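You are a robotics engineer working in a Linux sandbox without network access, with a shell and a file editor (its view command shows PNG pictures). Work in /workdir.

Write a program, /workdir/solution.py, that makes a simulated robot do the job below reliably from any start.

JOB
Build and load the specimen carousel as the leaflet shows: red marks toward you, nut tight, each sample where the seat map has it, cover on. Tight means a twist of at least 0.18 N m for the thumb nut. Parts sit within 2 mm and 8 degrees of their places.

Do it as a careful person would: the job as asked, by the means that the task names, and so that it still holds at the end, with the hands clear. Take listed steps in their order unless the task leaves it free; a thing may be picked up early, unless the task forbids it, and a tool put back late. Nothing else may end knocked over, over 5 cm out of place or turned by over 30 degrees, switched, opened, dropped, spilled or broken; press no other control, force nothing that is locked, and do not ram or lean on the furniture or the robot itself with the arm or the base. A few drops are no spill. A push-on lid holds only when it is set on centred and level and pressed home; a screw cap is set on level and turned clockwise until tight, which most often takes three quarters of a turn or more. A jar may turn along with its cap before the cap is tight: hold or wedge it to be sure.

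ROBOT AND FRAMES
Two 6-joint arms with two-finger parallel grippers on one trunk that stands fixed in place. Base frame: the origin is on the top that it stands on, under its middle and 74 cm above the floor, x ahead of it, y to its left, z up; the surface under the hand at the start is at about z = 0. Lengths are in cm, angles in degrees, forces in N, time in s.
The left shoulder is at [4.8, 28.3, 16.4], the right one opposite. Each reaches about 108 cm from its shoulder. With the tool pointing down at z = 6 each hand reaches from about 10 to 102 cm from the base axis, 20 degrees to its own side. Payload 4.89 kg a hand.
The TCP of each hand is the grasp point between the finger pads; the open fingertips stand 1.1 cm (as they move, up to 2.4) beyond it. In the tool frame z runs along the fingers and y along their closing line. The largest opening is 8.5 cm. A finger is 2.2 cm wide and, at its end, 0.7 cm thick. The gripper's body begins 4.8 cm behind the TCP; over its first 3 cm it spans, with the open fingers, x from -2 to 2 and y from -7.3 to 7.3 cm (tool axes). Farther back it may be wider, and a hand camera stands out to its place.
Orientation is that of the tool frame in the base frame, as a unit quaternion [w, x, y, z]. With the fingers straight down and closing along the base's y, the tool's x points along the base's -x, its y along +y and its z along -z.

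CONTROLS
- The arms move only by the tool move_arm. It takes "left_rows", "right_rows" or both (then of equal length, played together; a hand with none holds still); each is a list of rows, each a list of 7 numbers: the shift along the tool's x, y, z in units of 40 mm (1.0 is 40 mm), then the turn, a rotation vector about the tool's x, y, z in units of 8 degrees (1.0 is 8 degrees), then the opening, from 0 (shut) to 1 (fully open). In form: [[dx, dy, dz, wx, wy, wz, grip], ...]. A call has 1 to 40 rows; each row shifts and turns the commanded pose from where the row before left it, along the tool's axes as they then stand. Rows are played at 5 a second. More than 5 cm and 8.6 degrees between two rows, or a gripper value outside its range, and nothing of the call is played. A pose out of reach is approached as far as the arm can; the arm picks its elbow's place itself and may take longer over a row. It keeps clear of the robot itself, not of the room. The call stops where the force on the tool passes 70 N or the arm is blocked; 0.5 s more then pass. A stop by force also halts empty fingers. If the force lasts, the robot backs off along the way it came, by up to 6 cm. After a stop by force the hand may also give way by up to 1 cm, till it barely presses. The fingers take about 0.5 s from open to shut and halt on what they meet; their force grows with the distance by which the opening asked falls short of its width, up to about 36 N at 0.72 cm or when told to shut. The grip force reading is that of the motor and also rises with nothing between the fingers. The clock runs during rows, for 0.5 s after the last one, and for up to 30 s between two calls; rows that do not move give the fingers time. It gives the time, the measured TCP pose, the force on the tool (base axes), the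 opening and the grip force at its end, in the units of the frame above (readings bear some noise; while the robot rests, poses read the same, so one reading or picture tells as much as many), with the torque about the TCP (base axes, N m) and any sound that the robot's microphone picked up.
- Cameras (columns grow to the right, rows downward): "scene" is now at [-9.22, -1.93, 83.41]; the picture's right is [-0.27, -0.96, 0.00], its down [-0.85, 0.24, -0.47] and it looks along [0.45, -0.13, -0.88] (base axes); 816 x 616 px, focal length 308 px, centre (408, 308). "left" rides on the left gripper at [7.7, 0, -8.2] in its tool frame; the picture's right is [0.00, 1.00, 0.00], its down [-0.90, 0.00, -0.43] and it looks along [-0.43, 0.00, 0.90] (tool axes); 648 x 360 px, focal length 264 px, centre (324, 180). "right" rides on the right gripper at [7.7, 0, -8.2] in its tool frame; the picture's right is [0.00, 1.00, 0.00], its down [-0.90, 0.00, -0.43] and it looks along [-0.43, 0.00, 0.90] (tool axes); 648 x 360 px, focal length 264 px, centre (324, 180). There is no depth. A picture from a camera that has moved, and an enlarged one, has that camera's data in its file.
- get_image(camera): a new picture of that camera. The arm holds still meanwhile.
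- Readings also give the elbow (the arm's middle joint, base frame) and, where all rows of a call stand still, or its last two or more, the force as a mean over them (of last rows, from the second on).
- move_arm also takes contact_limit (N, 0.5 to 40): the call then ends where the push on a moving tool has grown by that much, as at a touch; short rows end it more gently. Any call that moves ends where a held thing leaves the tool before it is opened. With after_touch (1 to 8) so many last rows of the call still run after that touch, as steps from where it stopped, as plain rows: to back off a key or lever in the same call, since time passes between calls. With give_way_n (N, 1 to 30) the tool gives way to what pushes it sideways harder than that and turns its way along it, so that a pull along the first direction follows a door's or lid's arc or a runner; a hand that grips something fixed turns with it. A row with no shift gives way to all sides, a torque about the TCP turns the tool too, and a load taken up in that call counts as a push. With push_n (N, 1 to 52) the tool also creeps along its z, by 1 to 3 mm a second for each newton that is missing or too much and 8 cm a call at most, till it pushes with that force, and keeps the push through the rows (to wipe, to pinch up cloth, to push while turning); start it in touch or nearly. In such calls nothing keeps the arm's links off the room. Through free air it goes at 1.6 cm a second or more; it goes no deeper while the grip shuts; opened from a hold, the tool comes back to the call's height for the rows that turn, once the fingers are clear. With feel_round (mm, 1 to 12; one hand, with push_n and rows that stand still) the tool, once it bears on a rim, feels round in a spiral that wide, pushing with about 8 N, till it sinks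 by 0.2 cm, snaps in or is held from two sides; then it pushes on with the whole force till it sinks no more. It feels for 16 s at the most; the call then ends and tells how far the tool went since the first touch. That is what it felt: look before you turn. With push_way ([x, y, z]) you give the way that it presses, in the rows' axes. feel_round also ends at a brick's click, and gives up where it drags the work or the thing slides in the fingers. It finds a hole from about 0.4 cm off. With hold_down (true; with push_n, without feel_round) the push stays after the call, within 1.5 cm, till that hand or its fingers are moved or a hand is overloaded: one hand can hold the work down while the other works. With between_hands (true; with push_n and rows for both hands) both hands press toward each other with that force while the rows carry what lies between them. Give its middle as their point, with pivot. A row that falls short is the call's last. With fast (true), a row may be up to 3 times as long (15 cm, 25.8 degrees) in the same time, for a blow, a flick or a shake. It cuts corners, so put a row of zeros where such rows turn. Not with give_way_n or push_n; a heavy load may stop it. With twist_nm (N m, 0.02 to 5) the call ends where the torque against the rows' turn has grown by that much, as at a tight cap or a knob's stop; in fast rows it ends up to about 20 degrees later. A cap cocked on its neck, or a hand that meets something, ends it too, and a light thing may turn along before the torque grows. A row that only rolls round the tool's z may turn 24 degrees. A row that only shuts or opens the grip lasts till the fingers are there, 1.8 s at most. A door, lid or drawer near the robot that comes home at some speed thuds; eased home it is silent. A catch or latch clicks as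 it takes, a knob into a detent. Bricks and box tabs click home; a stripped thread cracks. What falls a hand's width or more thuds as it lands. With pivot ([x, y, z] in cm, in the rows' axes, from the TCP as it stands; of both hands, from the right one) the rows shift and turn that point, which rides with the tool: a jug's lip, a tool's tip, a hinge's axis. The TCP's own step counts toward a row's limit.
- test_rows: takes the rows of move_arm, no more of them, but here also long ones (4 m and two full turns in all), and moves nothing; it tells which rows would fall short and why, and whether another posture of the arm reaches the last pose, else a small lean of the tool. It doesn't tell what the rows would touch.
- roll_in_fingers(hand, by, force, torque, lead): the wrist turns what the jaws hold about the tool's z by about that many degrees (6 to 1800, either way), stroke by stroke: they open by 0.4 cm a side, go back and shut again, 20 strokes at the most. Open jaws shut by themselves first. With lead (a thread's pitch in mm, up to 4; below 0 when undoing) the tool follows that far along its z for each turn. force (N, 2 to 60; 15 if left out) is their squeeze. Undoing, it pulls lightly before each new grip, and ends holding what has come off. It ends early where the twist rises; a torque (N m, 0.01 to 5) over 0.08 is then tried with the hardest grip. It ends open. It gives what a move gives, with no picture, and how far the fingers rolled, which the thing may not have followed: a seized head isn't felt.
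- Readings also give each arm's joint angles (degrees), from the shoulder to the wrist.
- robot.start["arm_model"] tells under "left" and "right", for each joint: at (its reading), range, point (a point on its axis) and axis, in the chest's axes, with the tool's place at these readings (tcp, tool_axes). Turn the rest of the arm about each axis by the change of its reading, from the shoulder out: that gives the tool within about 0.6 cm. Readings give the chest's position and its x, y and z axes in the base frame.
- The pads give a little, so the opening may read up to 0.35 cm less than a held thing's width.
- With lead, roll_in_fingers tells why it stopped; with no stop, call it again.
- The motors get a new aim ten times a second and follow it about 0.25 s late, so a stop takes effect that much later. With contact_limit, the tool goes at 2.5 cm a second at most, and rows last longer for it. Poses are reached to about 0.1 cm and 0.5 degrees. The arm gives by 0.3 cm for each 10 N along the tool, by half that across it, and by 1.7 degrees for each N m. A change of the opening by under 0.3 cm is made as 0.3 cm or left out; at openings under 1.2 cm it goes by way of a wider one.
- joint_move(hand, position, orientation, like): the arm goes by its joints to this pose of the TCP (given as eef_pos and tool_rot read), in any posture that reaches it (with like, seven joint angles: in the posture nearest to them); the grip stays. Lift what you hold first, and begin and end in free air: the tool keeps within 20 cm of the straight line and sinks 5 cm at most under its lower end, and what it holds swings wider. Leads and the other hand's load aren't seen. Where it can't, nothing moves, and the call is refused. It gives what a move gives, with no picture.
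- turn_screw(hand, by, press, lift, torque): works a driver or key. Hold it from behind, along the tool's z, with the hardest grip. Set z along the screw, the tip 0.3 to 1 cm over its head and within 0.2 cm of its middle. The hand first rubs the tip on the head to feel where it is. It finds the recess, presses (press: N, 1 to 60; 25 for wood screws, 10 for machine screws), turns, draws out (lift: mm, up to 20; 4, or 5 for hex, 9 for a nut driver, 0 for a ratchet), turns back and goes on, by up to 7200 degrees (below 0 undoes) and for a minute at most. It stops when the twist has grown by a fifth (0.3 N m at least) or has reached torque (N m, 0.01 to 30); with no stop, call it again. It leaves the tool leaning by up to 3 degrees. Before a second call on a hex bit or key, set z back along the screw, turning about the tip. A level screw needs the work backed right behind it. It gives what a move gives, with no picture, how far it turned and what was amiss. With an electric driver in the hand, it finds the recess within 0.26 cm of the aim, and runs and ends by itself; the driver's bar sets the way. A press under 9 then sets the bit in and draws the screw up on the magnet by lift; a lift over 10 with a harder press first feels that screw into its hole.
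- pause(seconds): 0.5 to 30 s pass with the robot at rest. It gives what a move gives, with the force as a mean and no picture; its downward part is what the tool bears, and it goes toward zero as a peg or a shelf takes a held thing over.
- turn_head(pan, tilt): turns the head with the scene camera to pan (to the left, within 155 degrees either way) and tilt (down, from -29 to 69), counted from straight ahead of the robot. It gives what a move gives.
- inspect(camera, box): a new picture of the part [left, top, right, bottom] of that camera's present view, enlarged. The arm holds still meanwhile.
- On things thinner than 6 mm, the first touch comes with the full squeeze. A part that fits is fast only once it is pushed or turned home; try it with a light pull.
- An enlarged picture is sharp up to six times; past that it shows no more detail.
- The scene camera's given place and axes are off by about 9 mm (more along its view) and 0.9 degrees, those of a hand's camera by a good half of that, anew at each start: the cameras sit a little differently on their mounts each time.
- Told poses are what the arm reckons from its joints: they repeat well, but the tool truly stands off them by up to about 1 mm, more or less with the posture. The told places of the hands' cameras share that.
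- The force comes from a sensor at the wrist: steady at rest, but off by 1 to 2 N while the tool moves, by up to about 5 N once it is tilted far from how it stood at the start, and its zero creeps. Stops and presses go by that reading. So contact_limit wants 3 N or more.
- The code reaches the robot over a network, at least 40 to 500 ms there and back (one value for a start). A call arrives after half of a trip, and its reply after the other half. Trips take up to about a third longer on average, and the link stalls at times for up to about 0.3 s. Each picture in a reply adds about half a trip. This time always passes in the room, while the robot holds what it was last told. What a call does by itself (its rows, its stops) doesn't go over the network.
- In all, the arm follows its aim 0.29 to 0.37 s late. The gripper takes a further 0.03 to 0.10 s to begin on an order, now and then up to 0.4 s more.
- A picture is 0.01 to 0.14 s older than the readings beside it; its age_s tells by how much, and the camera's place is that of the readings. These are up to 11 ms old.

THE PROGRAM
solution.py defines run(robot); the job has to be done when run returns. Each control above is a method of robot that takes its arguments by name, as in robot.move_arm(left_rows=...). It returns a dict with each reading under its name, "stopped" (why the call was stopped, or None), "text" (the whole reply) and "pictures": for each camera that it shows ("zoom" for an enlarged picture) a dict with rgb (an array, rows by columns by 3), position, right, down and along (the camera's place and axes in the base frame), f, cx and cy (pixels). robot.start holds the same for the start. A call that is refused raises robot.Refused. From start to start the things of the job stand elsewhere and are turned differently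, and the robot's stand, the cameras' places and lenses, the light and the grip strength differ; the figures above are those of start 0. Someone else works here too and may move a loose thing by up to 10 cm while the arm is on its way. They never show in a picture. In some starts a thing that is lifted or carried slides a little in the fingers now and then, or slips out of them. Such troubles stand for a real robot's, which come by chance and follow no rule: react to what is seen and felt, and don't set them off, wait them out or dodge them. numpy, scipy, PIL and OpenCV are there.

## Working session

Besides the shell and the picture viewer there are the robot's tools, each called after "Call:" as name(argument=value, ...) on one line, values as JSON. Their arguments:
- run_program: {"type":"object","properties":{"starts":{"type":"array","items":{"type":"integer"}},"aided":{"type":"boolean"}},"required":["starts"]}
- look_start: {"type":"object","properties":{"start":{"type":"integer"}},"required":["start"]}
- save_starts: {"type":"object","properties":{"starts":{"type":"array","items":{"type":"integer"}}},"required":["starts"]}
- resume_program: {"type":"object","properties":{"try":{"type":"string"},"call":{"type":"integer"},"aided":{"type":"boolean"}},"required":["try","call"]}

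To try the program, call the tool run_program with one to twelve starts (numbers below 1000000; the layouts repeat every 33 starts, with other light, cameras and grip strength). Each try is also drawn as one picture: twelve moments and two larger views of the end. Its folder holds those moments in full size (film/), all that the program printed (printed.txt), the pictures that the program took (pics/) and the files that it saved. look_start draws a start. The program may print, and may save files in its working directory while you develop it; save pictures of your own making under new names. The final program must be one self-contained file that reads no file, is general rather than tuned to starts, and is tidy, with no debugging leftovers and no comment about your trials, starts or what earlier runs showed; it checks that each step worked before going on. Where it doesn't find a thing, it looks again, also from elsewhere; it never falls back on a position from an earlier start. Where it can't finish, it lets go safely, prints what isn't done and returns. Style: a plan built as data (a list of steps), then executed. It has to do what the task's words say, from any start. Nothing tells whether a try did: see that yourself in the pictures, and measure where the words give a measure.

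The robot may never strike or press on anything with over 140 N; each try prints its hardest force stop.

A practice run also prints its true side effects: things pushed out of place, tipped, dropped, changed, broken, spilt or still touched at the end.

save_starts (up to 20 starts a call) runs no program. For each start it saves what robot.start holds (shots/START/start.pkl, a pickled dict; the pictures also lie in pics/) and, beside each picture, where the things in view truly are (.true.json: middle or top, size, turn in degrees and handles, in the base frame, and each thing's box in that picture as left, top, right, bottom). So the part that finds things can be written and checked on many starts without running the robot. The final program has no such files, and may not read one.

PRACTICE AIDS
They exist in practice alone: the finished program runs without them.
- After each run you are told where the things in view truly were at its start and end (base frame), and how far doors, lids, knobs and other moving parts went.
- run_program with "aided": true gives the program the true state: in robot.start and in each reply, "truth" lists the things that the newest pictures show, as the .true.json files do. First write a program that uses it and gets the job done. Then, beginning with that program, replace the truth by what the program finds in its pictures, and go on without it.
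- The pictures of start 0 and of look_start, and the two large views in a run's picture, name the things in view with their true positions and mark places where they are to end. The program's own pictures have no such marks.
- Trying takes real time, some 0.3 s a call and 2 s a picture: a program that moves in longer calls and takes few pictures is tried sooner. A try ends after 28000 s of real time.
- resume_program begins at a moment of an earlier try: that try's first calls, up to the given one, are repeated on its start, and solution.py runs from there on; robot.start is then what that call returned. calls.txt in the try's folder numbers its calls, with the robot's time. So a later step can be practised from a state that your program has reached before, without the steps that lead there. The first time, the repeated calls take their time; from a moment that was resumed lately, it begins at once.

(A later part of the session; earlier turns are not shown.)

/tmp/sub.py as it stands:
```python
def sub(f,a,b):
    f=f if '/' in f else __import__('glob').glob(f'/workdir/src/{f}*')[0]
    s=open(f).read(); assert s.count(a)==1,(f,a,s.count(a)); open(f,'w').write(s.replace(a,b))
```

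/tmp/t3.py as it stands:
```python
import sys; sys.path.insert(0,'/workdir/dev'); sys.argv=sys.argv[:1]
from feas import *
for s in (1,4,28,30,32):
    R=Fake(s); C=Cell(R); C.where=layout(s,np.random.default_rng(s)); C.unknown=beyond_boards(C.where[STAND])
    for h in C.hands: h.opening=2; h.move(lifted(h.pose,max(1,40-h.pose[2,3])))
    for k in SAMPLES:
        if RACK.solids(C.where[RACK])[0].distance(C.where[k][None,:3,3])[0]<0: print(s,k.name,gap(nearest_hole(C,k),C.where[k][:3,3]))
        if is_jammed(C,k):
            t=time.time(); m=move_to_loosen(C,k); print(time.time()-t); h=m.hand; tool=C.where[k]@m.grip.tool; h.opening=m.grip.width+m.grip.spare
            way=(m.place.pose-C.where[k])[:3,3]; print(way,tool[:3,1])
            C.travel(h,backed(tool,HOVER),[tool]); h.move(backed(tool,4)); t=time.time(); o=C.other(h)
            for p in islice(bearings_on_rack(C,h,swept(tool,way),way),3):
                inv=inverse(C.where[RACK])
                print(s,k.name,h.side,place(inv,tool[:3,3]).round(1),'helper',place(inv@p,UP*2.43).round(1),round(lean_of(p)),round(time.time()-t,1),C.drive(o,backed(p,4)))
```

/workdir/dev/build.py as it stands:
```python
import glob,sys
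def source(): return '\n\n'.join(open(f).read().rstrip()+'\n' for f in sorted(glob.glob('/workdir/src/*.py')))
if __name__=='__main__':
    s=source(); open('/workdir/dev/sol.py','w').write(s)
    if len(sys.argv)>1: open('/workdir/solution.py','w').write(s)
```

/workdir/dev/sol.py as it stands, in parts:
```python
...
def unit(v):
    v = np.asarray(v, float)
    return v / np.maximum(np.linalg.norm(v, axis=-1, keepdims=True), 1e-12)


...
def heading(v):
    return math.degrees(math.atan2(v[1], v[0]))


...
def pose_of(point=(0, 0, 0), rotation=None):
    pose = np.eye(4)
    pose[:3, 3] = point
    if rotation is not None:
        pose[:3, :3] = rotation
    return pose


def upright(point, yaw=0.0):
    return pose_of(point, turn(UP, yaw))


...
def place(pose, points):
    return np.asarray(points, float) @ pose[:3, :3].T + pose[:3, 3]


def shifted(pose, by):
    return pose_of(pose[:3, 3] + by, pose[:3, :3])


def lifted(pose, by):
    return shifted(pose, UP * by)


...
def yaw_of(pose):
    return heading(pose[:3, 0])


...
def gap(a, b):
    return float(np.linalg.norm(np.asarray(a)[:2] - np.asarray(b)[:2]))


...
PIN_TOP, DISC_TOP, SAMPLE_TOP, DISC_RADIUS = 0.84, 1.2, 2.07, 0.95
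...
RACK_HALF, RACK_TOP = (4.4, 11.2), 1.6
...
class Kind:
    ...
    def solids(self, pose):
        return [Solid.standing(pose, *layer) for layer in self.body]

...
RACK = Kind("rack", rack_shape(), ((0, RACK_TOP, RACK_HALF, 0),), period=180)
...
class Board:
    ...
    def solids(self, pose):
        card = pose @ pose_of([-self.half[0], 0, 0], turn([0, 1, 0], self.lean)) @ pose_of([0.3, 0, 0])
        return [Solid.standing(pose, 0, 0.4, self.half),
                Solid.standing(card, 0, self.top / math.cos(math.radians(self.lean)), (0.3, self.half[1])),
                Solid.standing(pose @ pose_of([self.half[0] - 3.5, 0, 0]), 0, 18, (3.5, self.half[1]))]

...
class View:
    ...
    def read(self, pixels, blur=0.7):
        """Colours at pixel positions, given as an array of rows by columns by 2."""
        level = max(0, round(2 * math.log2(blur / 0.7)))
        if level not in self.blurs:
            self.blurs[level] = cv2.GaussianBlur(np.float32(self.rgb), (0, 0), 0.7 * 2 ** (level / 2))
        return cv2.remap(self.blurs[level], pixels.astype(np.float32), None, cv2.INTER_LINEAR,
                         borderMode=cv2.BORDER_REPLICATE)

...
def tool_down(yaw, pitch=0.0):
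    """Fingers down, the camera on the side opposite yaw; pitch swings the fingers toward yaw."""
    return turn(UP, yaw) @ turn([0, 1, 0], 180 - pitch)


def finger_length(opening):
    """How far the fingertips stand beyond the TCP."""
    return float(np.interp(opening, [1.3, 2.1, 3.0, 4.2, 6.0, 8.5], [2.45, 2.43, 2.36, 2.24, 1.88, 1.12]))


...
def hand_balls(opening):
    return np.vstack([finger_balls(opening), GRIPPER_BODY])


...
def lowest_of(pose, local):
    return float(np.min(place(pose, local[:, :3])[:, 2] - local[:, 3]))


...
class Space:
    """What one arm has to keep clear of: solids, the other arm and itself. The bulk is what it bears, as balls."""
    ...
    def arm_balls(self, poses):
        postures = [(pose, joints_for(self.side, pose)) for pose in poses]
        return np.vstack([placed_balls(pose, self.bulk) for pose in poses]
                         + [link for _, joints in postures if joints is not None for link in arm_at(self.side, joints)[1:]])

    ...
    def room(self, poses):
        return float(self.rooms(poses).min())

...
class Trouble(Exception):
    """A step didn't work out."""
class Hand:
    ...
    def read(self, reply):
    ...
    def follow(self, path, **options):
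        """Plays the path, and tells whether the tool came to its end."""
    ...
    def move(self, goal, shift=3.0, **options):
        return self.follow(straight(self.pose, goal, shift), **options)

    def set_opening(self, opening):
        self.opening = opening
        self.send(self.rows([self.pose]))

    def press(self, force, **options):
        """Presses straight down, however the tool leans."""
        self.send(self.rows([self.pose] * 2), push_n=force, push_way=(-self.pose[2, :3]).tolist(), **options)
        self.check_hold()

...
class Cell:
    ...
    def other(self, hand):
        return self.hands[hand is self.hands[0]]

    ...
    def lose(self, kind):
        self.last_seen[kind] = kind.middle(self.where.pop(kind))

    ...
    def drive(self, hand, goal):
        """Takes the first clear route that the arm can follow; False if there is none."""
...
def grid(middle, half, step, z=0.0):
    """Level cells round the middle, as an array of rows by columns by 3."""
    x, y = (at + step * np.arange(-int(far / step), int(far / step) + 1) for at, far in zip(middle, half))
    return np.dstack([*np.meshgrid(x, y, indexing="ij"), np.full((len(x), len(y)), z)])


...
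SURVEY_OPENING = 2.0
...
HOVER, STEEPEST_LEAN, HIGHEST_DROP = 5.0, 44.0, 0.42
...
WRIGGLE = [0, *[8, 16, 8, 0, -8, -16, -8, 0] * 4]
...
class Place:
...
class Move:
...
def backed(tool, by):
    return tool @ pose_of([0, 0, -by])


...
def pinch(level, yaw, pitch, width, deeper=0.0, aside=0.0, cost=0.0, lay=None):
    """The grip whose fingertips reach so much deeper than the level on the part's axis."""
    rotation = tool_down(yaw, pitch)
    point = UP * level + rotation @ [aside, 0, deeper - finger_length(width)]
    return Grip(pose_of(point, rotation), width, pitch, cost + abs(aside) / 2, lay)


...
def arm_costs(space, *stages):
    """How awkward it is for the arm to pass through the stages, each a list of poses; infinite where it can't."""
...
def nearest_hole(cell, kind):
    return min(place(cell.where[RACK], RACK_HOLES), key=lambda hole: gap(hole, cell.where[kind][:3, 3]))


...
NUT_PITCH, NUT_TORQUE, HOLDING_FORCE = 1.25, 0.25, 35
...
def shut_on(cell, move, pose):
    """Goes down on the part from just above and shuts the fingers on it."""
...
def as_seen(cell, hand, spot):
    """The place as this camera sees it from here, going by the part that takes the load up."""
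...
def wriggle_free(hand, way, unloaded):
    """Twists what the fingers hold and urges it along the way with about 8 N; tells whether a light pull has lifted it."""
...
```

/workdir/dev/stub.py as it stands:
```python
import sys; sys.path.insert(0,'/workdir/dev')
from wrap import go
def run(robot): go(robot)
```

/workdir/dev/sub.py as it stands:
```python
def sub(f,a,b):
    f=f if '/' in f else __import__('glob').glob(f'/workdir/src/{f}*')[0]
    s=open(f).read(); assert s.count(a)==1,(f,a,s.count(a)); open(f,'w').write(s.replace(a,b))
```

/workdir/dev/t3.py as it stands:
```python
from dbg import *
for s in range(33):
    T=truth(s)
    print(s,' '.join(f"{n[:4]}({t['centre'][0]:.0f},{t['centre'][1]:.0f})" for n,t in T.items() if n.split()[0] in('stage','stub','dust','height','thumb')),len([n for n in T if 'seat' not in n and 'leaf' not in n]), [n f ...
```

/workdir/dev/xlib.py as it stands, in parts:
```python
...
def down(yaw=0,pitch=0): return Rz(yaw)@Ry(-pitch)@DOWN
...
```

```bash
cd /workdir/dev; cat > /tmp/e2.py <<'E'
import sys; sys.path.insert(0,'/workdir/dev')
from sub import sub
import glob
def cut(f,a,b,new):
    p=glob.glob(f'/workdir/src/{f}*')[0]; s=open(p).read(); i=s.index(a); j=s.index(b,i) if b else len(s); open(p,'w').write(s[:i]+new+s[j:])
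cut('80','def wriggling','def would_be_covered','''def twisted(tool, roll):
    return tool @ upright((0, 0, 0), roll)


def bearings_on_rack(cell, hand, tool, way):
    """Poses in which the other hand can hold the rack down while the tool pushes that way, the best in line first."""
    helper = cell.other(hand)
    points = place(cell.where[RACK], grid((0, 0), np.subtract(RACK_HALF, 1.2), 1.0, RACK_TOP + 0.3).reshape(-1, 3))
    turns = [pose_of(rotation=tool_down(yaw, pitch)) for yaw in range(0, 360, 30) for pitch in (-36, -24, 24, 36)]
    turns = [backed(turned, finger_length(SURVEY_OPENING)) for turned in turns]
    turns = [lifted(turned, -lowest_of(turned, hand_balls(SURVEY_OPENING))) for turned in turns]
    busy = [backed(tool, HOVER), shifted(tool, unit(way)), twisted(tool, min(WRIGGLE)), twisted(tool, max(WRIGGLE))]
    space = Space(helper.side, hand_balls(SURVEY_OPENING), cell.solids([RACK]), cell.space(hand, hand_balls(3)).arm_balls(busy))
    for point in sorted(points, key=lambda point: abs(np.cross(way, point - tool[:3, 3])[2])):
        if gap(point, tool[:3, 3]) > 6:
            poses = np.array([shifted(turned, point) for turned in turns])
            costs = arm_costs(space, poses, backed(poses, 4))
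            if np.isfinite(costs.min()):
                yield poses[costs.argmin()]


def move_to_loosen(cell, kind):
    """A grip on the jammed sample's crystal that closes toward the hole and leaves room for both hands, or None."""
    pose = cell.where[kind]
    way = (nearest_hole(cell, kind) - pose[:3, 3]) * [1, 1, 0]
    hands = cell.hands[::-1] if pose[1, 3] > cell.where[RACK][1, 3] else cell.hands
    for slant, hand, side in product((0, 20, -20), hands, (-90, 90)):
        grip = pinch(DISC_TOP + 0.07, heading(way) - yaw_of(pose) + side + slant, 0, 1.4)
        grip.spare, tool = 1.4, pose @ grip.tool
        space = cell.space(hand, hand_balls(2), [kind], parked=True)
        if (space.room([twisted(tool, roll) for roll in set(WRIGGLE)]) > 0.3
                and next(bearings_on_rack(cell, hand, tool, way), None) is not None):
            return Move(hand, kind, grip, Place(shifted(pose, way), RACK_TOP, RACK))
    return None


''')
sub('80','''turns = [tool @ upright((0, 0, 0), roll) for roll in (-60, 60)''','''turns = [twisted(tool, roll) for roll in (-60, 60)''')
sub('80','''def twisted(tool, roll):
    return tool @ upright((0, 0, 0), roll)


''','')
sub('80','def lean_of(tool):','''def twisted(tool, roll):
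    return tool @ upright((0, 0, 0), roll)


def lean_of(tool):''')
cut('85','def wriggle_free','def set_down','''def wriggle_free(hand, way):
    """Twists what the fingers hold to and fro and urges it along the way; tells whether a light pull has lifted it."""
    centred = hand.pose[:3, :3]
    for _ in range(10):
        tool, steps = pose_of(hand.pose[:3, 3], centred), np.linspace(0.05, 0.22, len(WRIGGLE))
        hand.move(tool)
        hand.follow([shifted(twisted(tool, roll), step * unit(way)) for roll, step in zip(WRIGGLE, steps)])
        if hand.move(lifted(hand.pose, 0.6), 0.3, contact_limit=8) or hand.width < 0.7:
            return hand.width > 0.7
    return False


def loosen(cell, move, pose):
    """Works a jammed sample toward the nearest hole while the other hand holds the rack down.

    The rack creeps along all the same, so it is drawn back by half the way if the sample is still fast.
    """
    hand, kind, helper, tool = move.hand, move.kind, cell.other(move.hand), pose @ move.grip.tool
    way = (as_seen(cell, hand, move.place).pose - pose)[:3, 3] * [1, 1, 0]
    helper.opening = SURVEY_OPENING
    holds = islice(bearings_on_rack(cell, hand, tool, way), 5)
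    hold = next((hold for hold in holds if cell.drive(helper, backed(hold, 4))), None)
    if hold is None:
        raise Trouble("the other hand can't get at the rack")
    shut_on(cell, move, pose)
    helper.move(hold)
    helper.press(HOLDING_FORCE, hold_down=True)
    free = wriggle_free(hand, way)
    helper.move(backed(helper.pose, HOVER), 1.0)
    if free:
        cell.handled.add(kind)
        hand.move(lifted(hand.pose, -0.5), 0.3, contact_limit=5)
    elif hand.width > 0.7:
        hand.move(shifted(hand.pose, (tool - hand.pose)[:3, 3] * [0.5, 0.5, 0]), 0.3, contact_limit=10)
    hand.set_opening(move.grip.width + move.grip.spare)
    hand.move(backed(hand.pose, HOVER), 1.5)
    cell.lose(RACK)
    cell.lose(kind)


''')
sub('85','''NUT_PITCH, NUT_TORQUE, HOLDING_FORCE = 1.25, 0.25, 35
ARM_GIVE = np.array([0.015, 0.015, 0.03])    # cm for each N
''','''NUT_PITCH, NUT_TORQUE, HOLDING_FORCE = 1.25, 0.25, 38
''')
sub('85','ease = ARM_GIVE[2] * (','ease = 0.03 * (')
E
python3 /tmp/e2.py && python3 build.py && sed -i 's/swept(tool,way),way),3)/tool,way),1)/' /tmp/t3.py && OMP_NUM_THREADS=1 python3 /tmp/t3.py; cp stub.py ../solution.py
```

```text
1 sulphur 2.7147276644386236
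0.6929073333740234
[ 1.978 -1.859  0.   ] [-0.729  0.685  0.   ]
1 sulphur right [ 0.4 -2.6  4.6] helper [-3.   6.   2.5] 36 0.7 True
4 beam current cup 0.0
28 sulphur 0.027046503927107602
30 sulphur 0.07257544702502326
32 rhodonite 1.4136236159610103
0.4618096351623535
[1.068 0.927 0.   ] [0.755 0.655 0.   ]
32 rhodonite right [-3.3 -5.5  4.6] helper [3.  2.  2.5] 36 0.5 True
```

Call:
run_program(starts=[133,131,52,54,57,58])

```text
start 133: the program ran to its end; ended at 689 s after 176 calls; force stops 0; side effects: none; picture: runs/050_start133/film.png
truly, at the start (base frame, cm): stage shuttle middle [41.7, -10.7, 2.8], turned 6.0 degrees; height sleeve middle [29.0, -27.3, 0.6], turned -5.0 degrees; stub turret middle [25.5, -38.7, 1.0], turned 14.0 degrees; beam current cup middle [36.2, 19.5, 1.0], turned -102.0 degrees; garnet sample middle [25.5, -22.4, 1.0], turned -138.0 degrees; alumina sample middle [40.9, 20.8, 1.0], turned 106.0 degrees; malachite sample middle [35.6, 28.8, 1.0], turned -59.0 degrees; sulphur sample middle [26.5, 9.5, 1.9], turned 177.0 degrees; graphite sample middle [38.3, -2.2, 1.0], turned 163.0 degrees; rhodonite sample middle [17.0, -7.5, 1.0], turned -75.0 degrees; azurite sample middle [13.4, -12.9, 1.0], turned 82.0 degrees; carnelian sample middle [43.6, -2.3, 1.0], turned 43.0 degrees; fluorite sample middle [27.2, -0.4, 1.0], turned -109.0 degrees; dust cover middle [40.0, 7.5, 2.7], turned -90.0 degrees; thumb nut middle [34.8, -21.5, 0.6], turned 72.0 degrees; leaflet middle [57.4, -19.5, 13.3], turned -90.0 degrees
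truly, at the end (base frame, cm): stage shuttle middle [41.7, -10.7, 2.8], turned 6.0 degrees; height sleeve middle [29.0, -27.3, 0.6], turned -5.0 degrees; stub turret middle [25.5, -38.7, 1.0], turned 14.0 degrees; beam current cup middle [36.2, 19.5, 1.0], turned -102.0 degrees; garnet sample middle [25.5, -22.4, 1.0], turned -138.0 degrees; alumina sample middle [40.9, 20.8, 1.0], turned 106.0 degrees; malachite sample middle [35.6, 28.8, 1.0], turned -59.0 degrees; sulphur sample middle [29.6, 9.5, 1.9], turned 178.0 degrees; graphite sample middle [38.3, -2.2, 1.0], turned 163.0 degrees; rhodonite sample middle [17.0, -7.5, 1.0], turned -75.0 degrees; azurite sample middle [13.4, -12.9, 1.0], turned 82.0 degrees; carnelian sample middle [43.6, -2.3, 1.0], turned 43.0 degrees; fluorite sample middle [27.2, -0.5, 1.0], turned -109.0 degrees; dust cover middle [40.0, 7.5, 2.7], turned -90.0 degrees; thumb nut middle [34.8, -21.5, 0.6], turned 72.0 degrees; stub storage block middle [28.1, 12.5, 0.8], turned -83.0 degrees
[332] no way to grip the rhodonite
[364] no way to grip the rhodonite
[396] no way to grip the rhodonite
[428] no way to grip the rhodonite
[460] no way to grip the rhodonite
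[492] no way to grip the rhodonite
[524] no way to grip the rhodonite
[556] no way to grip the rhodonite
[588] no way to grip the rhodonite
[620] no way to grip the rhodonite
[652] no way to grip the rhodonite
[684] no way to grip the rhodonite
[689] Not done: clear the stand; put the shuttle on the dowels; put the sleeve on the post; put 
END cpu 728 t 689

start 131: the program ran to its end; ended at 2257 s after 1081 calls; force stops 0; side effects: none; picture: runs/050_start131/film.png
truly, at the start (base frame, cm): stage shuttle middle [35.9, -0.2, 2.8], turned -80.0 degrees; height sleeve middle [39.9, -15.7, 0.6], turned 106.0 degrees; stub turret middle [27.0, -33.1, 1.0], turned -154.0 degrees; beam current cup middle [44.5, -14.9, 1.0], turned -78.0 degrees; garnet sample middle [20.2, -14.2, 1.0], turned 97.0 degrees; alumina sample middle [28.4, 32.5, 1.0], turned 10.0 degrees; malachite sample middle [14.6, 22.7, 1.0], turned -13.0 degrees; sulphur sample middle [16.5, -3.0, 1.0], turned -58.0 degrees; graphite sample middle [43.3, -5.1, 1.0], turned -146.0 degrees; rhodonite sample middle [20.4, 10.0, 1.9], turned -25.0 degrees; azurite sample middle [9.8, -9.8, 1.0], turned -37.0 degrees; carnelian sample middle [8.7, 21.4, 1.0], turned 10.0 degrees; fluorite sample middle [10.4, 2.7, 1.0], turned 88.0 degrees; dust cover middle [38.8, 16.6, 2.7], turned -6.0 degrees; thumb nut middle [40.8, -20.8, 0.6], turned 153.0 degrees; leaflet middle [57.3, -15.7, 13.3], turned -89.0 degrees
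truly, at the end (base frame, cm): stage shuttle middle [25.5, -4.5, 6.3], turned -90.0 degrees; stub turret middle [25.5, -4.5, 7.1], turned -90.0 degrees; beam current cup middle [21.2, -4.5, 7.2], turned -94.0 degrees; garnet sample middle [22.0, -7.0, 7.2], turned 150.0 degrees; alumina sample middle [24.1, -8.6, 7.2], turned 71.0 degrees; malachite sample middle [26.8, -8.7, 7.2], turned -177.0 degrees; sulphur sample middle [28.9, -7.1, 7.2], turned -155.0 degrees; graphite sample middle [33.7, -4.9, 1.0], turned 42.0 degrees; rhodonite sample middle [26.4, 4.7, 8.1], turned -56.0 degrees; azurite sample middle [9.8, -9.8, 1.0], turned -37.0 degrees; carnelian sample middle [3.7, 22.2, 0.9], turned 80.0 degrees; fluorite sample middle [10.4, 2.7, 1.0], turned 88.0 degrees; dust cover middle [47.4, 14.4, 2.7], turned 23.0 degrees; thumb nut middle [25.5, -4.5, 8.7], turned 138.0 degrees; stub storage block middle [31.7, 7.0, 4.8], turned -121.0 degrees; leaflet middle [57.3, -15.7, 13.3], turned -89.0 degrees
[593] no way to grip the malachite
[649] the malachite isn't where it was
[803] the rhodonite sits badly in the fingers
[807] the rack doesn't show where it should
[810] the left arm was stopped on its way
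[813] the rhodonite slipped out of the fingers
[879] the rhodonite slipped out of the fingers
[1115] no way to grip the rhodonite
[1348] the rhodonite isn't where it was
[1540] not to be found: rhodonite
[1760] not to be found: rhodonite
[2012] no way to grip the rhodonite
[2193] the rhodonite isn't where it was
[2253] no way to grip the rhodonite
[2257] Not done: put the rhodonite in seat 7; put the azurite in seat 8; put the carnelian in sea
END cpu 827 t 2257

start 52: the program ran to its end; ended at 747 s after 380 calls; force stops 0; side effects: none; picture: runs/050_start52/film.png
truly, at the start (base frame, cm): stage shuttle middle [12.2, -12.6, 2.8], turned -151.0 degrees; height sleeve middle [15.5, -0.7, 0.6], turned 107.0 degrees; stub turret middle [24.2, -30.7, 1.0], turned 67.0 degrees; garnet sample middle [29.2, -16.9, 1.0], turned 165.0 degrees; alumina sample middle [35.6, -14.5, 1.0], turned -39.0 degrees; malachite sample middle [15.5, 28.1, 1.0], turned 13.0 degrees; sulphur sample middle [32.1, 0.3, 1.0], turned -10.0 degrees; graphite sample middle [40.5, -8.3, 1.0], turned 156.0 degrees; rhodonite sample middle [18.3, 16.9, 1.0], turned -70.0 degrees; azurite sample middle [15.9, 9.5, 1.0], turned 14.0 degrees; carnelian sample middle [36.6, -3.3, 1.0], turned 169.0 degrees; fluorite sample middle [50.5, 6.8, 1.0], turned -20.0 degrees; dust cover middle [40.2, 19.9, 2.7], turned 0.0 degrees; thumb nut middle [38.0, -34.0, 0.6], turned -4.0 degrees; seat map middle [57.6, 22.5, 12.8], turned -83.0 degrees; stub storage block middle [26.5, 17.0, 0.8], turned -90.0 degrees
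truly, at the end (base frame, cm): stage shuttle middle [25.5, -4.5, 6.3], turned -89.0 degrees; height sleeve middle [25.5, -4.5, 5.5], turned 78.0 degrees; stub turret middle [25.5, -4.5, 7.1], turned -90.0 degrees; beam current cup middle [21.2, -4.5, 7.2], turned 46.0 degrees; garnet sample middle [22.1, -7.0, 7.2], turned 151.0 degrees; alumina sample middle [24.2, -8.6, 7.2], turned 21.0 degrees; malachite sample middle [26.9, -8.6, 7.2], turned -92.0 degrees; sulphur sample middle [29.0, -7.0, 7.2], turned 56.0 degrees; graphite sample middle [29.8, -4.5, 7.2], turned -173.0 degrees; rhodonite sample middle [29.0, -2.0, 7.2], turned -90.0 degrees; azurite sample middle [26.8, -0.4, 7.2], turned -162.0 degrees; carnelian sample middle [24.2, -0.4, 7.2], turned 179.0 degrees; fluorite sample middle [22.0, -2.0, 7.2], turned -29.0 degrees; dust cover middle [25.6, -4.5, 9.0], turned 0.0 degrees; thumb nut middle [25.5, -4.5, 8.7], turned -6.0 degrees; stub storage block middle [26.5, 17.0, 0.8], turned -90.0 degrees
END cpu 138 t 747

start 54: the program ran to its end; ended at 904 s after 399 calls; force stops 0; side effects: none; picture: runs/050_start54/film.png
truly, at the start (base frame, cm): stage shuttle middle [12.7, -1.4, 2.8], turned 3.0 degrees; height sleeve middle [41.8, -1.0, 0.6], turned -55.0 degrees; stub turret middle [21.3, -28.4, 1.0], turned -154.0 degrees; garnet sample middle [18.1, 7.4, 1.0], turned -174.0 degrees; alumina sample middle [26.3, -9.5, 1.0], turned 156.0 degrees; malachite sample middle [10.5, 4.7, 1.0], turned 61.0 degrees; sulphur sample middle [42.6, -6.0, 1.0], turned 175.0 degrees; graphite sample middle [19.2, -12.7, 1.0], turned -177.0 degrees; rhodonite sample middle [34.6, -2.5, 1.0], turned 13.0 degrees; azurite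 sample middle [10.9, 16.1, 1.0], turned -58.0 degrees; carnelian sample middle [36.5, 8.0, 1.0], turned 24.0 degrees; fluorite sample middle [3.8, 12.7, 1.0], turned -161.0 degrees; dust cover middle [39.2, 18.5, 2.7], turned -94.0 degrees; thumb nut middle [36.5, -12.9, 0.6], turned -7.0 degrees; seat map middle [56.3, 28.8, 12.8], turned -90.0 degrees; leaflet middle [57.4, -9.5, 13.3], turned -90.0 degrees
truly, at the end (base frame, cm): stage shuttle middle [25.5, 0.5, 6.3], turned -91.0 degrees; stub turret middle [25.5, 0.4, 7.1], turned -91.0 degrees; beam current cup middle [21.2, 0.5, 7.2], turned 24.0 degrees; garnet sample middle [22.0, -2.0, 7.2], turned 146.0 degrees; alumina sample middle [24.1, -3.6, 7.2], turned -149.0 degrees; malachite sample middle [26.8, -3.7, 7.2], turned -15.0 degrees; sulphur sample middle [29.0, -2.1, 7.2], turned -176.0 degrees; graphite sample middle [29.9, 0.4, 7.2], turned -130.0 degrees; rhodonite sample middle [29.0, 2.9, 7.2], turned -9.0 degrees; azurite sample middle [26.9, 4.5, 7.2], turned 124.0 degrees; carnelian sample middle [24.3, 4.6, 7.2], turned -6.0 degrees; fluorite sample middle [22.1, 3.1, 7.2], turned -155.0 degrees; dust cover middle [25.5, 0.5, 9.0], turned -115.0 degrees; thumb nut middle [25.5, 0.5, 8.7], turned -18.0 degrees; stub storage block middle [26.5, 22.0, 0.8], turned -90.0 degrees; leaflet middle [57.4, -9.5, 13.3], turned -90.0 degrees
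[863] the cover slipped out of the fingers
END cpu 150 t 904

start 57: the program ran to its end; ended at 836 s after 421 calls; force stops 0; side effects: none; picture: runs/050_start57/film.png
truly, at the start (base frame, cm): stage shuttle middle [41.9, -17.2, 2.8], turned 43.0 degrees; height sleeve middle [16.5, -32.9, 0.6], turned -104.0 degrees; stub turret middle [14.2, -19.9, 1.0], turned -19.0 degrees; beam current cup middle [24.1, -0.3, 2.0], turned -117.0 degrees; garnet sample middle [31.3, 33.0, 1.0], turned 50.0 degrees; alumina sample middle [41.7, -7.6, 1.0], turned -157.0 degrees; malachite sample middle [39.5, 22.1, 1.0], turned 55.0 degrees; sulphur sample middle [23.5, 34.8, 1.0], turned 164.0 degrees; graphite sample middle [17.1, 2.0, 1.0], turned 179.0 degrees; rhodonite sample middle [18.2, 15.0, 1.0], turned -70.0 degrees; azurite sample middle [45.5, 30.0, 1.0], turned 63.0 degrees; carnelian sample middle [17.6, 25.5, 1.0], turned 0.0 degrees; fluorite sample middle [35.0, -6.8, 0.9], turned -159.0 degrees; dust cover middle [38.8, 12.2, 2.7], turned -91.0 degrees; thumb nut middle [26.9, -23.2, 0.6], turned -67.0 degrees; leaflet middle [57.4, -14.5, 13.3], turned -90.0 degrees
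truly, at the end (base frame, cm): stage shuttle middle [25.5, -4.5, 6.3], turned -91.0 degrees; height sleeve middle [25.5, -4.5, 5.5], turned -17.0 degrees; stub turret middle [25.5, -4.5, 7.1], turned -91.0 degrees; beam current cup middle [21.3, -4.4, 7.2], turned -133.0 degrees; garnet sample middle [22.0, -7.0, 7.2], turned 30.0 degrees; alumina sample middle [24.1, -8.6, 7.2], turned -100.0 degrees; malachite sample middle [26.8, -8.6, 7.2], turned 87.0 degrees; sulphur sample middle [28.9, -7.1, 7.2], turned 55.0 degrees; graphite sample middle [29.8, -4.6, 7.2], turned 119.0 degrees; rhodonite sample middle [29.1, -2.0, 7.2], turned -91.0 degrees; azurite sample middle [26.9, -0.4, 7.2], turned 51.0 degrees; carnelian sample middle [24.3, -0.4, 7.2], turned -3.0 degrees; fluorite sample middle [22.1, -1.9, 7.2], turned -151.0 degrees; dust cover middle [25.5, -4.5, 9.0], turned -92.0 degrees; thumb nut middle [25.5, -4.5, 8.7], turned -66.0 degrees; stub storage block middle [26.5, 17.0, 0.8], turned -90.0 degrees
END cpu 155 t 836

start 58: the program ran to its end; ended at 967 s after 372 calls; force stops 0; side effects: none; picture: runs/050_start58/film.png
truly, at the start (base frame, cm): stage shuttle middle [11.5, -8.3, 2.8], turned -179.0 degrees; height sleeve middle [32.8, -22.6, 0.6], turned 113.0 degrees; stub turret middle [29.9, -35.4, 1.0], turned 101.0 degrees; beam current cup middle [9.1, 0.2, 1.0], turned -63.0 degrees; garnet sample middle [31.5, 8.6, 1.0], turned 4.0 degrees; alumina sample middle [30.4, -12.9, 1.0], turned 5.0 degrees; malachite sample middle [29.6, 2.4, 1.0], turned 72.0 degrees; sulphur sample middle [31.5, 33.7, 1.0], turned -22.0 degrees; graphite sample middle [38.8, -15.4, 1.0], turned -39.0 degrees; rhodonite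 sample middle [35.3, -8.0, 1.0], turned -36.0 degrees; azurite sample middle [21.4, -19.3, 1.0], turned 125.0 degrees; carnelian sample middle [10.4, 7.7, 1.0], turned 137.0 degrees; fluorite sample middle [13.3, 29.4, 1.0], turned -109.0 degrees; dust cover middle [36.0, 21.5, 2.7], turned -180.0 degrees; thumb nut middle [33.3, -3.2, 0.6], turned -122.0 degrees; seat map middle [54.0, 21.7, 12.8], turned -89.0 degrees
truly, at the end (base frame, cm): stage shuttle middle [20.5, -9.5, 6.3], turned -91.0 degrees; height sleeve middle [20.5, -9.5, 5.5], turned 141.0 degrees; stub turret middle [20.5, -9.5, 7.1], turned -92.0 degrees; beam current cup middle [16.2, -9.4, 7.2], turned -65.0 degrees; garnet sample middle [17.0, -11.9, 7.2], turned -92.0 degrees; alumina sample middle [19.1, -13.5, 7.2], turned 4.0 degrees; malachite sample middle [21.7, -13.6, 7.2], turned 87.0 degrees; sulphur sample middle [23.9, -12.1, 7.2], turned -91.0 degrees; graphite sample middle [24.8, -9.6, 7.2], turned 5.0 degrees; rhodonite sample middle [24.0, -7.1, 7.2], turned -2.0 degrees; azurite sample middle [21.9, -5.5, 7.2], turned 125.0 degrees; carnelian sample middle [19.3, -5.4, 7.2], turned 87.0 degrees; fluorite sample middle [17.1, -6.9, 7.2], turned -149.0 degrees; dust cover middle [20.4, -9.5, 9.0], turned 163.0 degrees; thumb nut middle [20.5, -9.5, 8.7], turned -147.0 degrees; stub storage block middle [21.5, 12.0, 0.8], turned -90.0 degrees
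[167] the shuttle isn't where it was
END cpu 143 t 966
```

```bash
cd /workdir; for s in 133 131; do sed -n '/Done: find the parts/,/Done: loosen/p' runs/050_start$s/log.txt | cut -c1-150; done; grep -A14 "Done: loosen" runs/050_start133/log.txt | cut -c1-150;  echo; sed -n '/Done: put the fluorite/,$p' runs/050_start54/log.txt | cut -c1-150;  grep -B3 -A8 "no way to grip the malach" runs/050_start131/log.txt | cut -c1-150
```

```text
[168] ## Done: find the parts
[168] MOVE sulphur right [26.5  9.4  1.9] tilt 0 pitch 0 cost 0.0 -> rack
[174] examine v034_esulphur d [0.12 0.13 0.  ] r [ 0.   0.  -1.2] ag 0.89 tilt 0 sulp:0.5 alum:4.6
[178] measure v035_mrack d [ 0.12  0.12 -0.06] r [ 0.  -0.  -0.6] ag 0.95
[194] PRESS 38 {'hold_down': True} [ 0.06  0.02 -0.44] [-2.7 -1.  23.5]
[253] STOP right stopped in row 29 (right hand): the held thing left the tool; the commanded pose is now the measured one w 0.0
[256] STOP left stopped in row 3 (left hand): the held thing left the tool; the commanded pose is now the measured one w 2.04
[259] explore ['rack', 'sulphur'] [26.  12.   0.9]
[290] found [('rack', [53.2, 16.6, 0.9], 0), ('sulphur', [28.9, 9.9, 1.0], 0)]
[290] ## Done: loosen jammed samples
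[104] ## Done: find the parts
[104] MOVE rhodonite right [20.4  9.9  1.9] tilt 0 pitch 0 cost 0.0 -> rack
[124] examine v027_erhodonite d [-0.02  0.06  0.  ] r [ 0. -0.  1.] ag 0.90 tilt 0 rhod:0.1 carn:3.3
[127] measure v028_mrack d [-0.03  0.08  0.04] r [-0.  0.  0.] ag 0.88
[138] PRESS 38 {'hold_down': True} [ 0.02  0.   -0.94] [1.2 0.9 2.6]
[154] explore ['rack', 'rhodonite'] [24.  15.1  0.9]
[164] found [('rack', [20.8, 16.6, 0.9], 0), ('rhodonite', [20.5, 10.2, 1.9], 0)]
[164] ## Done: loosen jammed samples
[290] ## Done: loosen jammed samples
[332] examine v048_erhodonite d [ 0.04  0.15 -0.  ] r [-0.  0. -1.] ag 0.89 tilt 0 rhod:0.3 carn:3.0
[332] ## Setback: no way to grip the rhodonite
[364] examine v049_erhodonite d [-0.05  0.    0.  ] r [-0.  0. -0.] ag 0.90 tilt 0 rhod:0.3 carn:3.0
[364] ## Setback: no way to grip the rhodonite
[396] examine v050_erhodonite d [ 0.03 -0.    0.  ] r [ 0.  -0.  -0.2] ag 0.90 tilt 0 rhod:0.3 carn:3.0
[396] ## Setback: no way to grip the rhodonite
[428] examine v051_erhodonite d [-0.    0.01 -0.  ] r [-0.  -0.   0.1] ag 0.90 tilt 0 rhod:0.3 carn:3.0
[428] ## Setback: no way to grip the rhodonite
[460] examine v052_erhodonite d [-0.03 -0.01 -0.  ] r [-0.   0.   0.1] ag 0.89 tilt 0 rhod:0.3 carn:3.0
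[460] ## Setback: no way to grip the rhodonite
[492] examine v053_erhodonite d [-0.01 -0.02  0.  ] r [-0.  -0.   0.2] ag 0.90 tilt 0 rhod:0.3 carn:3.0
[492] ## Setback: no way to grip the rhodonite
[524] examine v054_erhodonite d [ 0.05 -0.02 -0.  ] r [ 0.  -0.  -0.4] ag 0.91 tilt 0 rhod:0.3 carn:3.0
[524] ## Setback: no way to grip the rhodonite

[842] ## Done: put the fluorite in seat 10
[845] measure v085_mturret d [0.07 0.01 0.03] r [-0.   0.   0.9] ag 0.61
[845] measure v086_mbeamcurrent d [ 0.03 -0.05  0.02] r [ 0.4 -0.4  0. ] ag 0.77
[845] measure v087_mgarnet d [ 0.07 -0.05  0.02] r [ 0.7 -0.9  0.7] ag 0.86
[845] measure v088_malumina d [ 0.04 -0.02  0.02] r [0.3 0.3 0. ] ag 0.76
[845] measure v089_mmalachite d [ 0.03 -0.03 -0.09] r [1.1 0.2 1.8] ag 0.80
[845] measure v090_msulphur d [0.   0.03 0.01] r [0.3 0.4 0.8] ag 0.81
[845] measure v091_mgraphite d [-0.01  0.05  0.05] r [-0.6  0.6 -0. ] ag 0.81
[845] measure v092_mrhodonite d [-0.05  0.05  0.  ] r [ 0.7 -0.1  0.4] ag 0.72
[845] measure v093_mazurite d [-0.07  0.03  0.09] r [ 0.  -0.7  1.6] ag 0.73
[845] measure v094_mcarnelian d [-0.06 -0.02 -0.01] r [ 0.3  0.1 -1.2] ag 0.79
[845] measure v095_mfluorite d [-0.01 -0.02  0.01] r [-0.3 -1.1  0.5] ag 0.83
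[845] ## Done: check the seats
[845] MOVE cover left [39.1 18.4  2.7] tilt 0 pitch 0 cost 0.0 -> turret
[855] examine v096_ecover d [ 0.14  0.   -0.  ] r [-0.  0.  0.] ag 0.61 tilt 0 
[863] STOP left stopped in row 5 (left hand): the held thing left the tool; the commanded pose is now the measured one w 0.0
[863] ## Setback: the cover slipped out of the fingers
[864] explore ['cover'] [39.2 18.3  8.2]
[868] found [('cover', [39.9, 18.7, 2.7], 0)]
[868] MOVE cover left [39.9 18.7  2.7] tilt 0 pitch 0 cost 0.0 -> turret
[873] examine v098_ecover d [-0.05  0.02 -0.  ] r [0. 0. 0.] ag 0.59 tilt 0 
[888] hold v099_hcover tool-frame d [0.   0.06 0.01] r [-0.2  0.   0. ] ag 0.66 w 2.2
[888] measure v100_mturret d [-0.03 -0.01  0.01] r [-0.   0.   1.1] ag 0.66
[897] lower -0.04 xy [ 0.05 -0.02] F [ 1.1 -1.   0.2]
[900] measure v101_mcover d [ 0.04 -0.04 -0.01] r [ 0.1 -0.2  0. ] ag 0.67
[900] ## Done: put the cover on
[904] ## Done: take the hands clear
[584] measure v066_malumina d [-0.03 -0.03  0.11] r [ 0.6  0.1 -0. ] ag 0.78
[584] ## Done: put the alumina in seat 3
[593] examine v067_emalachite GONE slee:1.2 mala:3.2
[593] ## Setback: no way to grip the malachite
[593] explore ['malachite'] [14.7 22.7  1. ]
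[602] found [('malachite', [8.1, 19.2, 1.1], 112)]
[602] MOVE malachite right [ 8.1 19.2  1.1] tilt 112 pitch 79 cost 0.3 -> [36. 34.  0.]
[610] examine v071_emalachite d [ 0.05  0.04 -0.15] r [ 2.8 -4.3  2. ] ag 0.67 tilt 107 mala:0.7 beam:4.0
[628] lower 0.33 xy [-0. -0.] F [0.2 0.2 2.1]
[632] MOVE malachite left [36.5 34.   1.2] tilt 43 pitch 0 cost 0.8 -> turret
[649] examine v072_emalachite GONE alum:3.2 carn:3.4
[649] ## Setback: the malachite isn't where it was
```

```bash
cd /workdir && sed -n '/^def fit/,$p' src/30_view.py; ls runs/050_start54 | grep -v "^v[0-9]"; ls runs/050_start133 | grep "^v03[5-9]\|^v04"
```

```text
def fit(view, shape, pose, reach, shift=(1, 1, 0.001), swing=(0.01, 0.01, 30), finest=0.02):
    """Moves the pose till the shape's edges lie on the picture's.

    shift and swing say how far the first pose may be off, along and about the base's axes."""
    stiffness = 1 / np.r_[shift, np.radians(swing)] ** 2
    moved = np.zeros(6)
    rounds = int(2.5 * math.log2(max(reach / finest, 1.0))) + 3
    for span in np.maximum(reach * 0.5 ** (np.arange(rounds) / 2.5), finest):
        middle = place(pose, shape.middle)
        points, slopes, offsets = edge_terms(view, shape, pose, span)
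        rows = np.c_[slopes, np.cross(points - middle, slopes)]
        step = np.linalg.solve(np.diag(stiffness) + rows.T @ rows, rows.T @ offsets - stiffness * moved)
        moved += step
        pose = shifted(swung(pose, middle, turn(np.degrees(step[3:]))), step[:3])
    return pose


def spot_stand(view, guess):
    """The stand's pose as this one view shows it, whatever the camera's error."""
    along = unit(guess[:3, 3] - view.eye)
    for reach, depths, yaws in ((2.5, (-1, 0, 1), (-3, 0, 3)), (0.6, np.arange(-1.5, 1.6, 0.5), (-1.5, 0, 1.5))):
        poses = [shifted(guess @ upright((0, 0, 0), yaw), along * depth) for depth in depths for yaw in yaws]
        guess = search(view, STAND.shape, poses, reach, 0.1)
    return fit(view, STAND.shape, guess, 0.3, (1, 1, 1), (1, 1, 3), 0.03)


def calibrate(sights, stand):
    """The camera's mount and the stand's pose that agree with all sights: pairs of a view and the stand as it shows it."""
    marks = []
    for view, seen in sights:
        points = view.visible_edges(STAND.shape, seen)[0][::4]
        marks.append((view, place(inverse(seen), points), place(inverse(view.pose), points)))

    def unpack(x):
        return pose_of(x[:3], turn(x[3:6])), stand @ upright([*x[6:8], 0], x[8])

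    def misses(x):
        mount, pose = unpack(x)
        parts = [x / 20]
        for view, points, seen in marks:
            local = place(inverse(view.told @ mount) @ pose, points)
            parts.append(np.ravel(local[:, :2] * seen[:, 2:] / local[:, 2:] - seen[:, :2]))
        return np.concatenate(parts)

    return unpack(least_squares(misses, np.zeros(9)).x)
calls.txt
film
film.png
log.txt
pics
printed.txt
solution.py
st_863.pkl
where.pkl
v035_mrack.pkl
v035_mrack.png
v036_w.pkl
v036_w.png
v037_w.pkl
v037_w.png
v038_z.pkl
v038_z.png
v039_z.pkl
v039_z.png
v040_z.pkl
v040_z.png
v041_z.pkl
v041_z.png
v042_z.pkl
v042_z.png
v043_w.pkl
v043_w.png
v044_z.pkl
v044_z.png
v045_z.pkl
v045_z.png
v046_z.pkl
v046_z.png
v047_z.pkl
v047_z.png
v048_erhodonite.pkl
v048_erhodonite.png
v049_erhodonite.pkl
v049_erhodonite.png
```

```bash
cd /workdir && sed -n '1,/^def fit/p' src/30_view.py; sed -n 25,32p src/20_shapes.py
```

```text
# ---------------------------------------------------------------- fitting shapes to pictures

CHANCE = 0.4    # how well a wrong edge may seem to be borne out


class View:
    """A picture with its pinhole camera. The mount corrects the camera's told pose."""

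    def __init__(self, picture):
        self.rgb = picture["rgb"]
        axes = np.array([picture["right"], picture["down"], picture["along"]], float).T
        self.told = pose_of(picture["position"], Rotation.from_matrix(axes).as_matrix())
        self.mount, self.cast = np.eye(4), np.ones(3)
        self.f = float(picture["f"])
        self.centre = np.array([picture["cx"], picture["cy"]], float) - 0.5
        self.size = np.array(self.rgb.shape[1::-1])
        self.blockers, self.balls = [], np.zeros((0, 4))
        self.blurs = {}

    def behind(self, blockers):
        """The same view with more things in the way."""
        view = copy.copy(self)
        view.blockers = self.blockers + blockers
        return view

    @property
    def pose(self):
        return self.told @ self.mount

    @property
    def eye(self):
        return self.pose[:3, 3]

    def project(self, points):
        local = place(inverse(self.pose), points)
        return self.centre + self.f * local[..., :2] / np.maximum(local[..., 2:], 1e-3)

    def scale(self, point):
        """Pixels to a cm at that point."""
        return self.f / np.maximum(place(inverse(self.pose), point)[..., 2], 1e-3)

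    def on_level(self, pixels, z):
        flat = (np.asarray(pixels, float) - self.centre) / self.f
        rays = np.concatenate([flat, np.ones_like(flat[..., :1])], -1) @ self.pose[:3, :3].T
        return self.eye + rays * (z - self.eye[2]) / np.minimum(rays[..., 2:], -1e-3)

    def shows(self, points, margin=2.0):
        """Which points lie in the picture and behind none of the known blockers."""
        points = np.atleast_2d(points)
        pixels = self.project(points)
        clear = np.all((pixels >= margin) & (pixels <= self.size - 1 - margin), 1)
        if not clear.any():
            return clear
        eye, middle = self.eye, points[clear].mean(0)
        spread = np.linalg.norm(points[clear] - middle, axis=1).max()
        bounds = np.vstack([*(body.ball for body in self.blockers), self.balls])
        near = segment_gaps(bounds[:, :3], eye, middle)[:, 0] < bounds[:, 3] + spread
        for body in compress(self.blockers, near):
            clear[clear] = ~body.hides(points[clear], eye)
        balls = self.balls[near[len(self.blockers):]]
        clear[clear] = np.all(segment_gaps(balls[:, :3], eye, points[clear]) > balls[:, 3:], 0)
        return clear

    def resolves(self, points):
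        """Which points show from near and steeply enough to make out small things."""
        steep = unit(self.eye - points)[:, 2]
        return self.shows(points, 12) & (steep > 0.65) & (self.scale(points) * np.sqrt(np.abs(steep)) > 5)

    def read(self, pixels, blur=0.7):
        """Colours at pixel positions, given as an array of rows by columns by 2."""
        level = max(0, round(2 * math.log2(blur / 0.7)))
        if level not in self.blurs:
            self.blurs[level] = cv2.GaussianBlur(np.float32(self.rgb), (0, 0), 0.7 * 2 ** (level / 2))
        return cv2.remap(self.blurs[level], pixels.astype(np.float32), None, cv2.INTER_LINEAR,
                         borderMode=cv2.BORDER_REPLICATE)

    def colours(self, points, blur=0.7):
        return self.read(self.project(points)[None], blur)[0]

    def plan_view(self, cells):
        """The colours of a grid's cells, and which of them show."""
        return self.read(self.project(cells)), self.shows(cells.reshape(-1, 3)).reshape(cells.shape[:2])

    def visible_edges(self, shape, pose):
        points, tangents = shape.edges(place(inverse(pose), self.eye))
        points, tangents = place(pose, points), tangents @ pose[:3, :3].T
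        seen = self.shows(points)
        return points[seen], tangents[seen]

    def match(self, points, tangents, reach):
        """For each edge point: its normal in the picture, the way to the nearest clear edge, and that edge's strength."""
        pixels = self.project(points)
        along = unit(self.project(points + 0.01 * tangents) - pixels)
        normals = along[:, ::-1] * [1, -1]
        step = max(0.5, reach / 10)
        offsets = np.arange(-12, 13) * step
        across = pixels[:, None] + normals[:, None] * offsets[:, None]
        profile = sum(self.read(across + along[:, None] * side * max(1.0, step), 0.8 * step)
                      for side in (-1.5, 0, 1.5)) / 3
        profile = profile * 8 / np.sqrt(profile.mean(1, keepdims=True) + 4)
        slope = np.linalg.norm(profile[:, 2:] - profile[:, :-2], axis=2) / min(2 * step, 2.0)
        before, here, after = slope[:, :-2], slope[:, 1:-1], slope[:, 2:]
        merit = np.where((here >= before) & (here > after), np.sqrt(here), 0)
        merit = merit * np.exp(-0.5 * (offsets[2:-2] / (0.6 * reach)) ** 2)
        rows, best = np.arange(len(points)), merit.argmax(1)
        before, here, after = before[rows, best], here[rows, best], after[rows, best]
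        fraction = np.clip(0.5 * (before - after) / np.minimum(before - 2 * here + after, -1e-6), -1, 1)
        strength = np.where(merit[rows, best] > 0, here ** 2 / (here ** 2 + 16), 0)
        return normals, offsets[2:-2][best] + fraction * step, strength

    def slopes(self, points, normals):
        """How far each edge point moves along its normal in the picture for a shift of the point."""
        local = place(inverse(self.pose), points)
        inward = -np.sum(normals * local[:, :2], 1) / local[:, 2]
        return (np.c_[normals, inward] * (self.f / local[:, 2:])) @ self.pose[:3, :3].T


def edge_terms(view, shape, pose, reach):
    """Weighted least-squares rows that pull the shape's edges onto the picture's."""
    points, tangents = view.visible_edges(shape, pose)
    if len(points) < 5:
        return np.zeros((0, 3)), np.zeros((0, 3)), np.zeros(0)
    pixels = max(2.0, reach * view.scale(pose[:3, 3]))
    normals, offsets, strength = view.match(points, tangents, pixels)
    spread = pixels / 2.5
    weights = np.sqrt(strength) / (1 + (offsets / (1.3 * spread)) ** 2) / spread
    return points, view.slopes(points, normals) * weights[:, None], offsets * weights


def edge_marks(view, shape, pose, tolerance):
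    """For each visible edge point, how well the picture bears it out: from 0 to 1."""
    points, tangents = view.visible_edges(shape, pose)
    if len(points) < 5:
        return np.zeros(0)
    pixels = max(1.0, tolerance * view.scale(pose[:3, 3]))
    _, offsets, strength = view.match(points, tangents, 2.5 * pixels)
    return strength * np.exp(-0.5 * (offsets / pixels) ** 2)


def agreement(view, shape, pose, tolerance=0.03):
    """The share of the shape's visible edges that the picture bears out."""
    marks = edge_marks(view, shape, pose, tolerance)
    return float(marks.sum() / max(len(marks), 30))


def evidence(view, shape, pose):
    """The length of edge that the pose explains, less a price for all that it claims."""
    return float(np.sum(edge_marks(view, shape, pose, 0.03) - CHANCE) * shape.spacing)


def edge_field(colours, spread, wanted=True):
    """The edges in a picture, spread over so many pixels: strength times the cosine and sine of twice the direction."""
    shades = 16 * np.sqrt(colours + 4)
    across, down = (cv2.Sobel(shades, -1, *order, scale=1 / 8) for order in ((1, 0), (0, 1)))
    field = np.sum((across + 1j * down) ** 2, 2)
    power, way = np.abs(field), np.exp(0.5j * np.angle(field))
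    pixels, step = np.dstack(np.indices(power.shape)[::-1]), np.dstack([way.real, way.imag])
    beside = [cv2.remap(power, np.float32(pixels + side * step), None, cv2.INTER_LINEAR) for side in (-1, 1)]
    field *= wanted * (power >= np.maximum(*beside)) / (power + 16)
    return cv2.GaussianBlur(np.float32(np.dstack([field.real, field.imag]) * 2.5 * spread), (0, 0), spread)


def correlate(field, offsets, directions, half):
    """For each place at least half a stencil inside the field: how many of the edge points round it lie on edges."""
    columns, rows = np.clip(np.rint(offsets) + half, 0, 2 * half).astype(int).T
    doubled = (unit(directions) @ [1j, -1]) ** 2
    stencil = np.zeros((2 * half + 1, 2 * half + 1, 2), np.float32)
    np.add.at(stencil, (rows, columns), np.c_[doubled.real, doubled.imag])
    return cv2.matchTemplate(field, stencil, cv2.TM_CCORR)


def search(view, shape, poses, reach, tolerance):
    """The one of the poses whose edges the picture bears out best, once slid on its level by up to reach."""
    middle = np.mean([place(pose, shape.middle) for pose in poses], 0)
    centre, stride = view.project(middle), max(1.0, tolerance * view.scale(middle) / 1.2)
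    scale = view.scale(middle) / stride
    half = int(1.3 * scale * np.linalg.norm(shape.points - shape.middle, axis=1).max()) + 2
    slack = int(reach * scale) + 1
    window = np.dstack(np.indices([2 * (half + slack) + 1] * 2)[::-1]) - half - slack
    field = edge_field(view.read(centre + window * stride, 0.6 * stride), 1.2)
    best, found = -np.inf, poses[0]
    for pose in poses:
        points, tangents = view.visible_edges(shape, pose)
        if len(points) < 5:
            continue
        pixels = view.project(points)
        scores = correlate(field, (pixels - centre) / stride, view.project(points + 0.01 * tangents) - pixels, half)
        _, score, _, at = cv2.minMaxLoc(scores - CHANCE * len(points))
        if score > best:
            anchor = points.mean(0)
            moved = view.on_level(view.project(anchor) + np.subtract(at, slack) * stride, anchor[2])
            best, found = score, shifted(pose, moved - anchor)
    return found


def fit(view, shape, pose, reach, shift=(1, 1, 0.001), swing=(0.01, 0.01, 30), finest=0.02):
def rack_shape():
    shape = Shape(0.3).prism(rectangle(*RACK_HALF), 0, RACK_TOP, foot=False)
    for x in (-2.3, 2.3):
        for y in range(-2, 3):
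            shape.ring(0.17, RACK_TOP, (x, 4.5 * y))
    return shape
```

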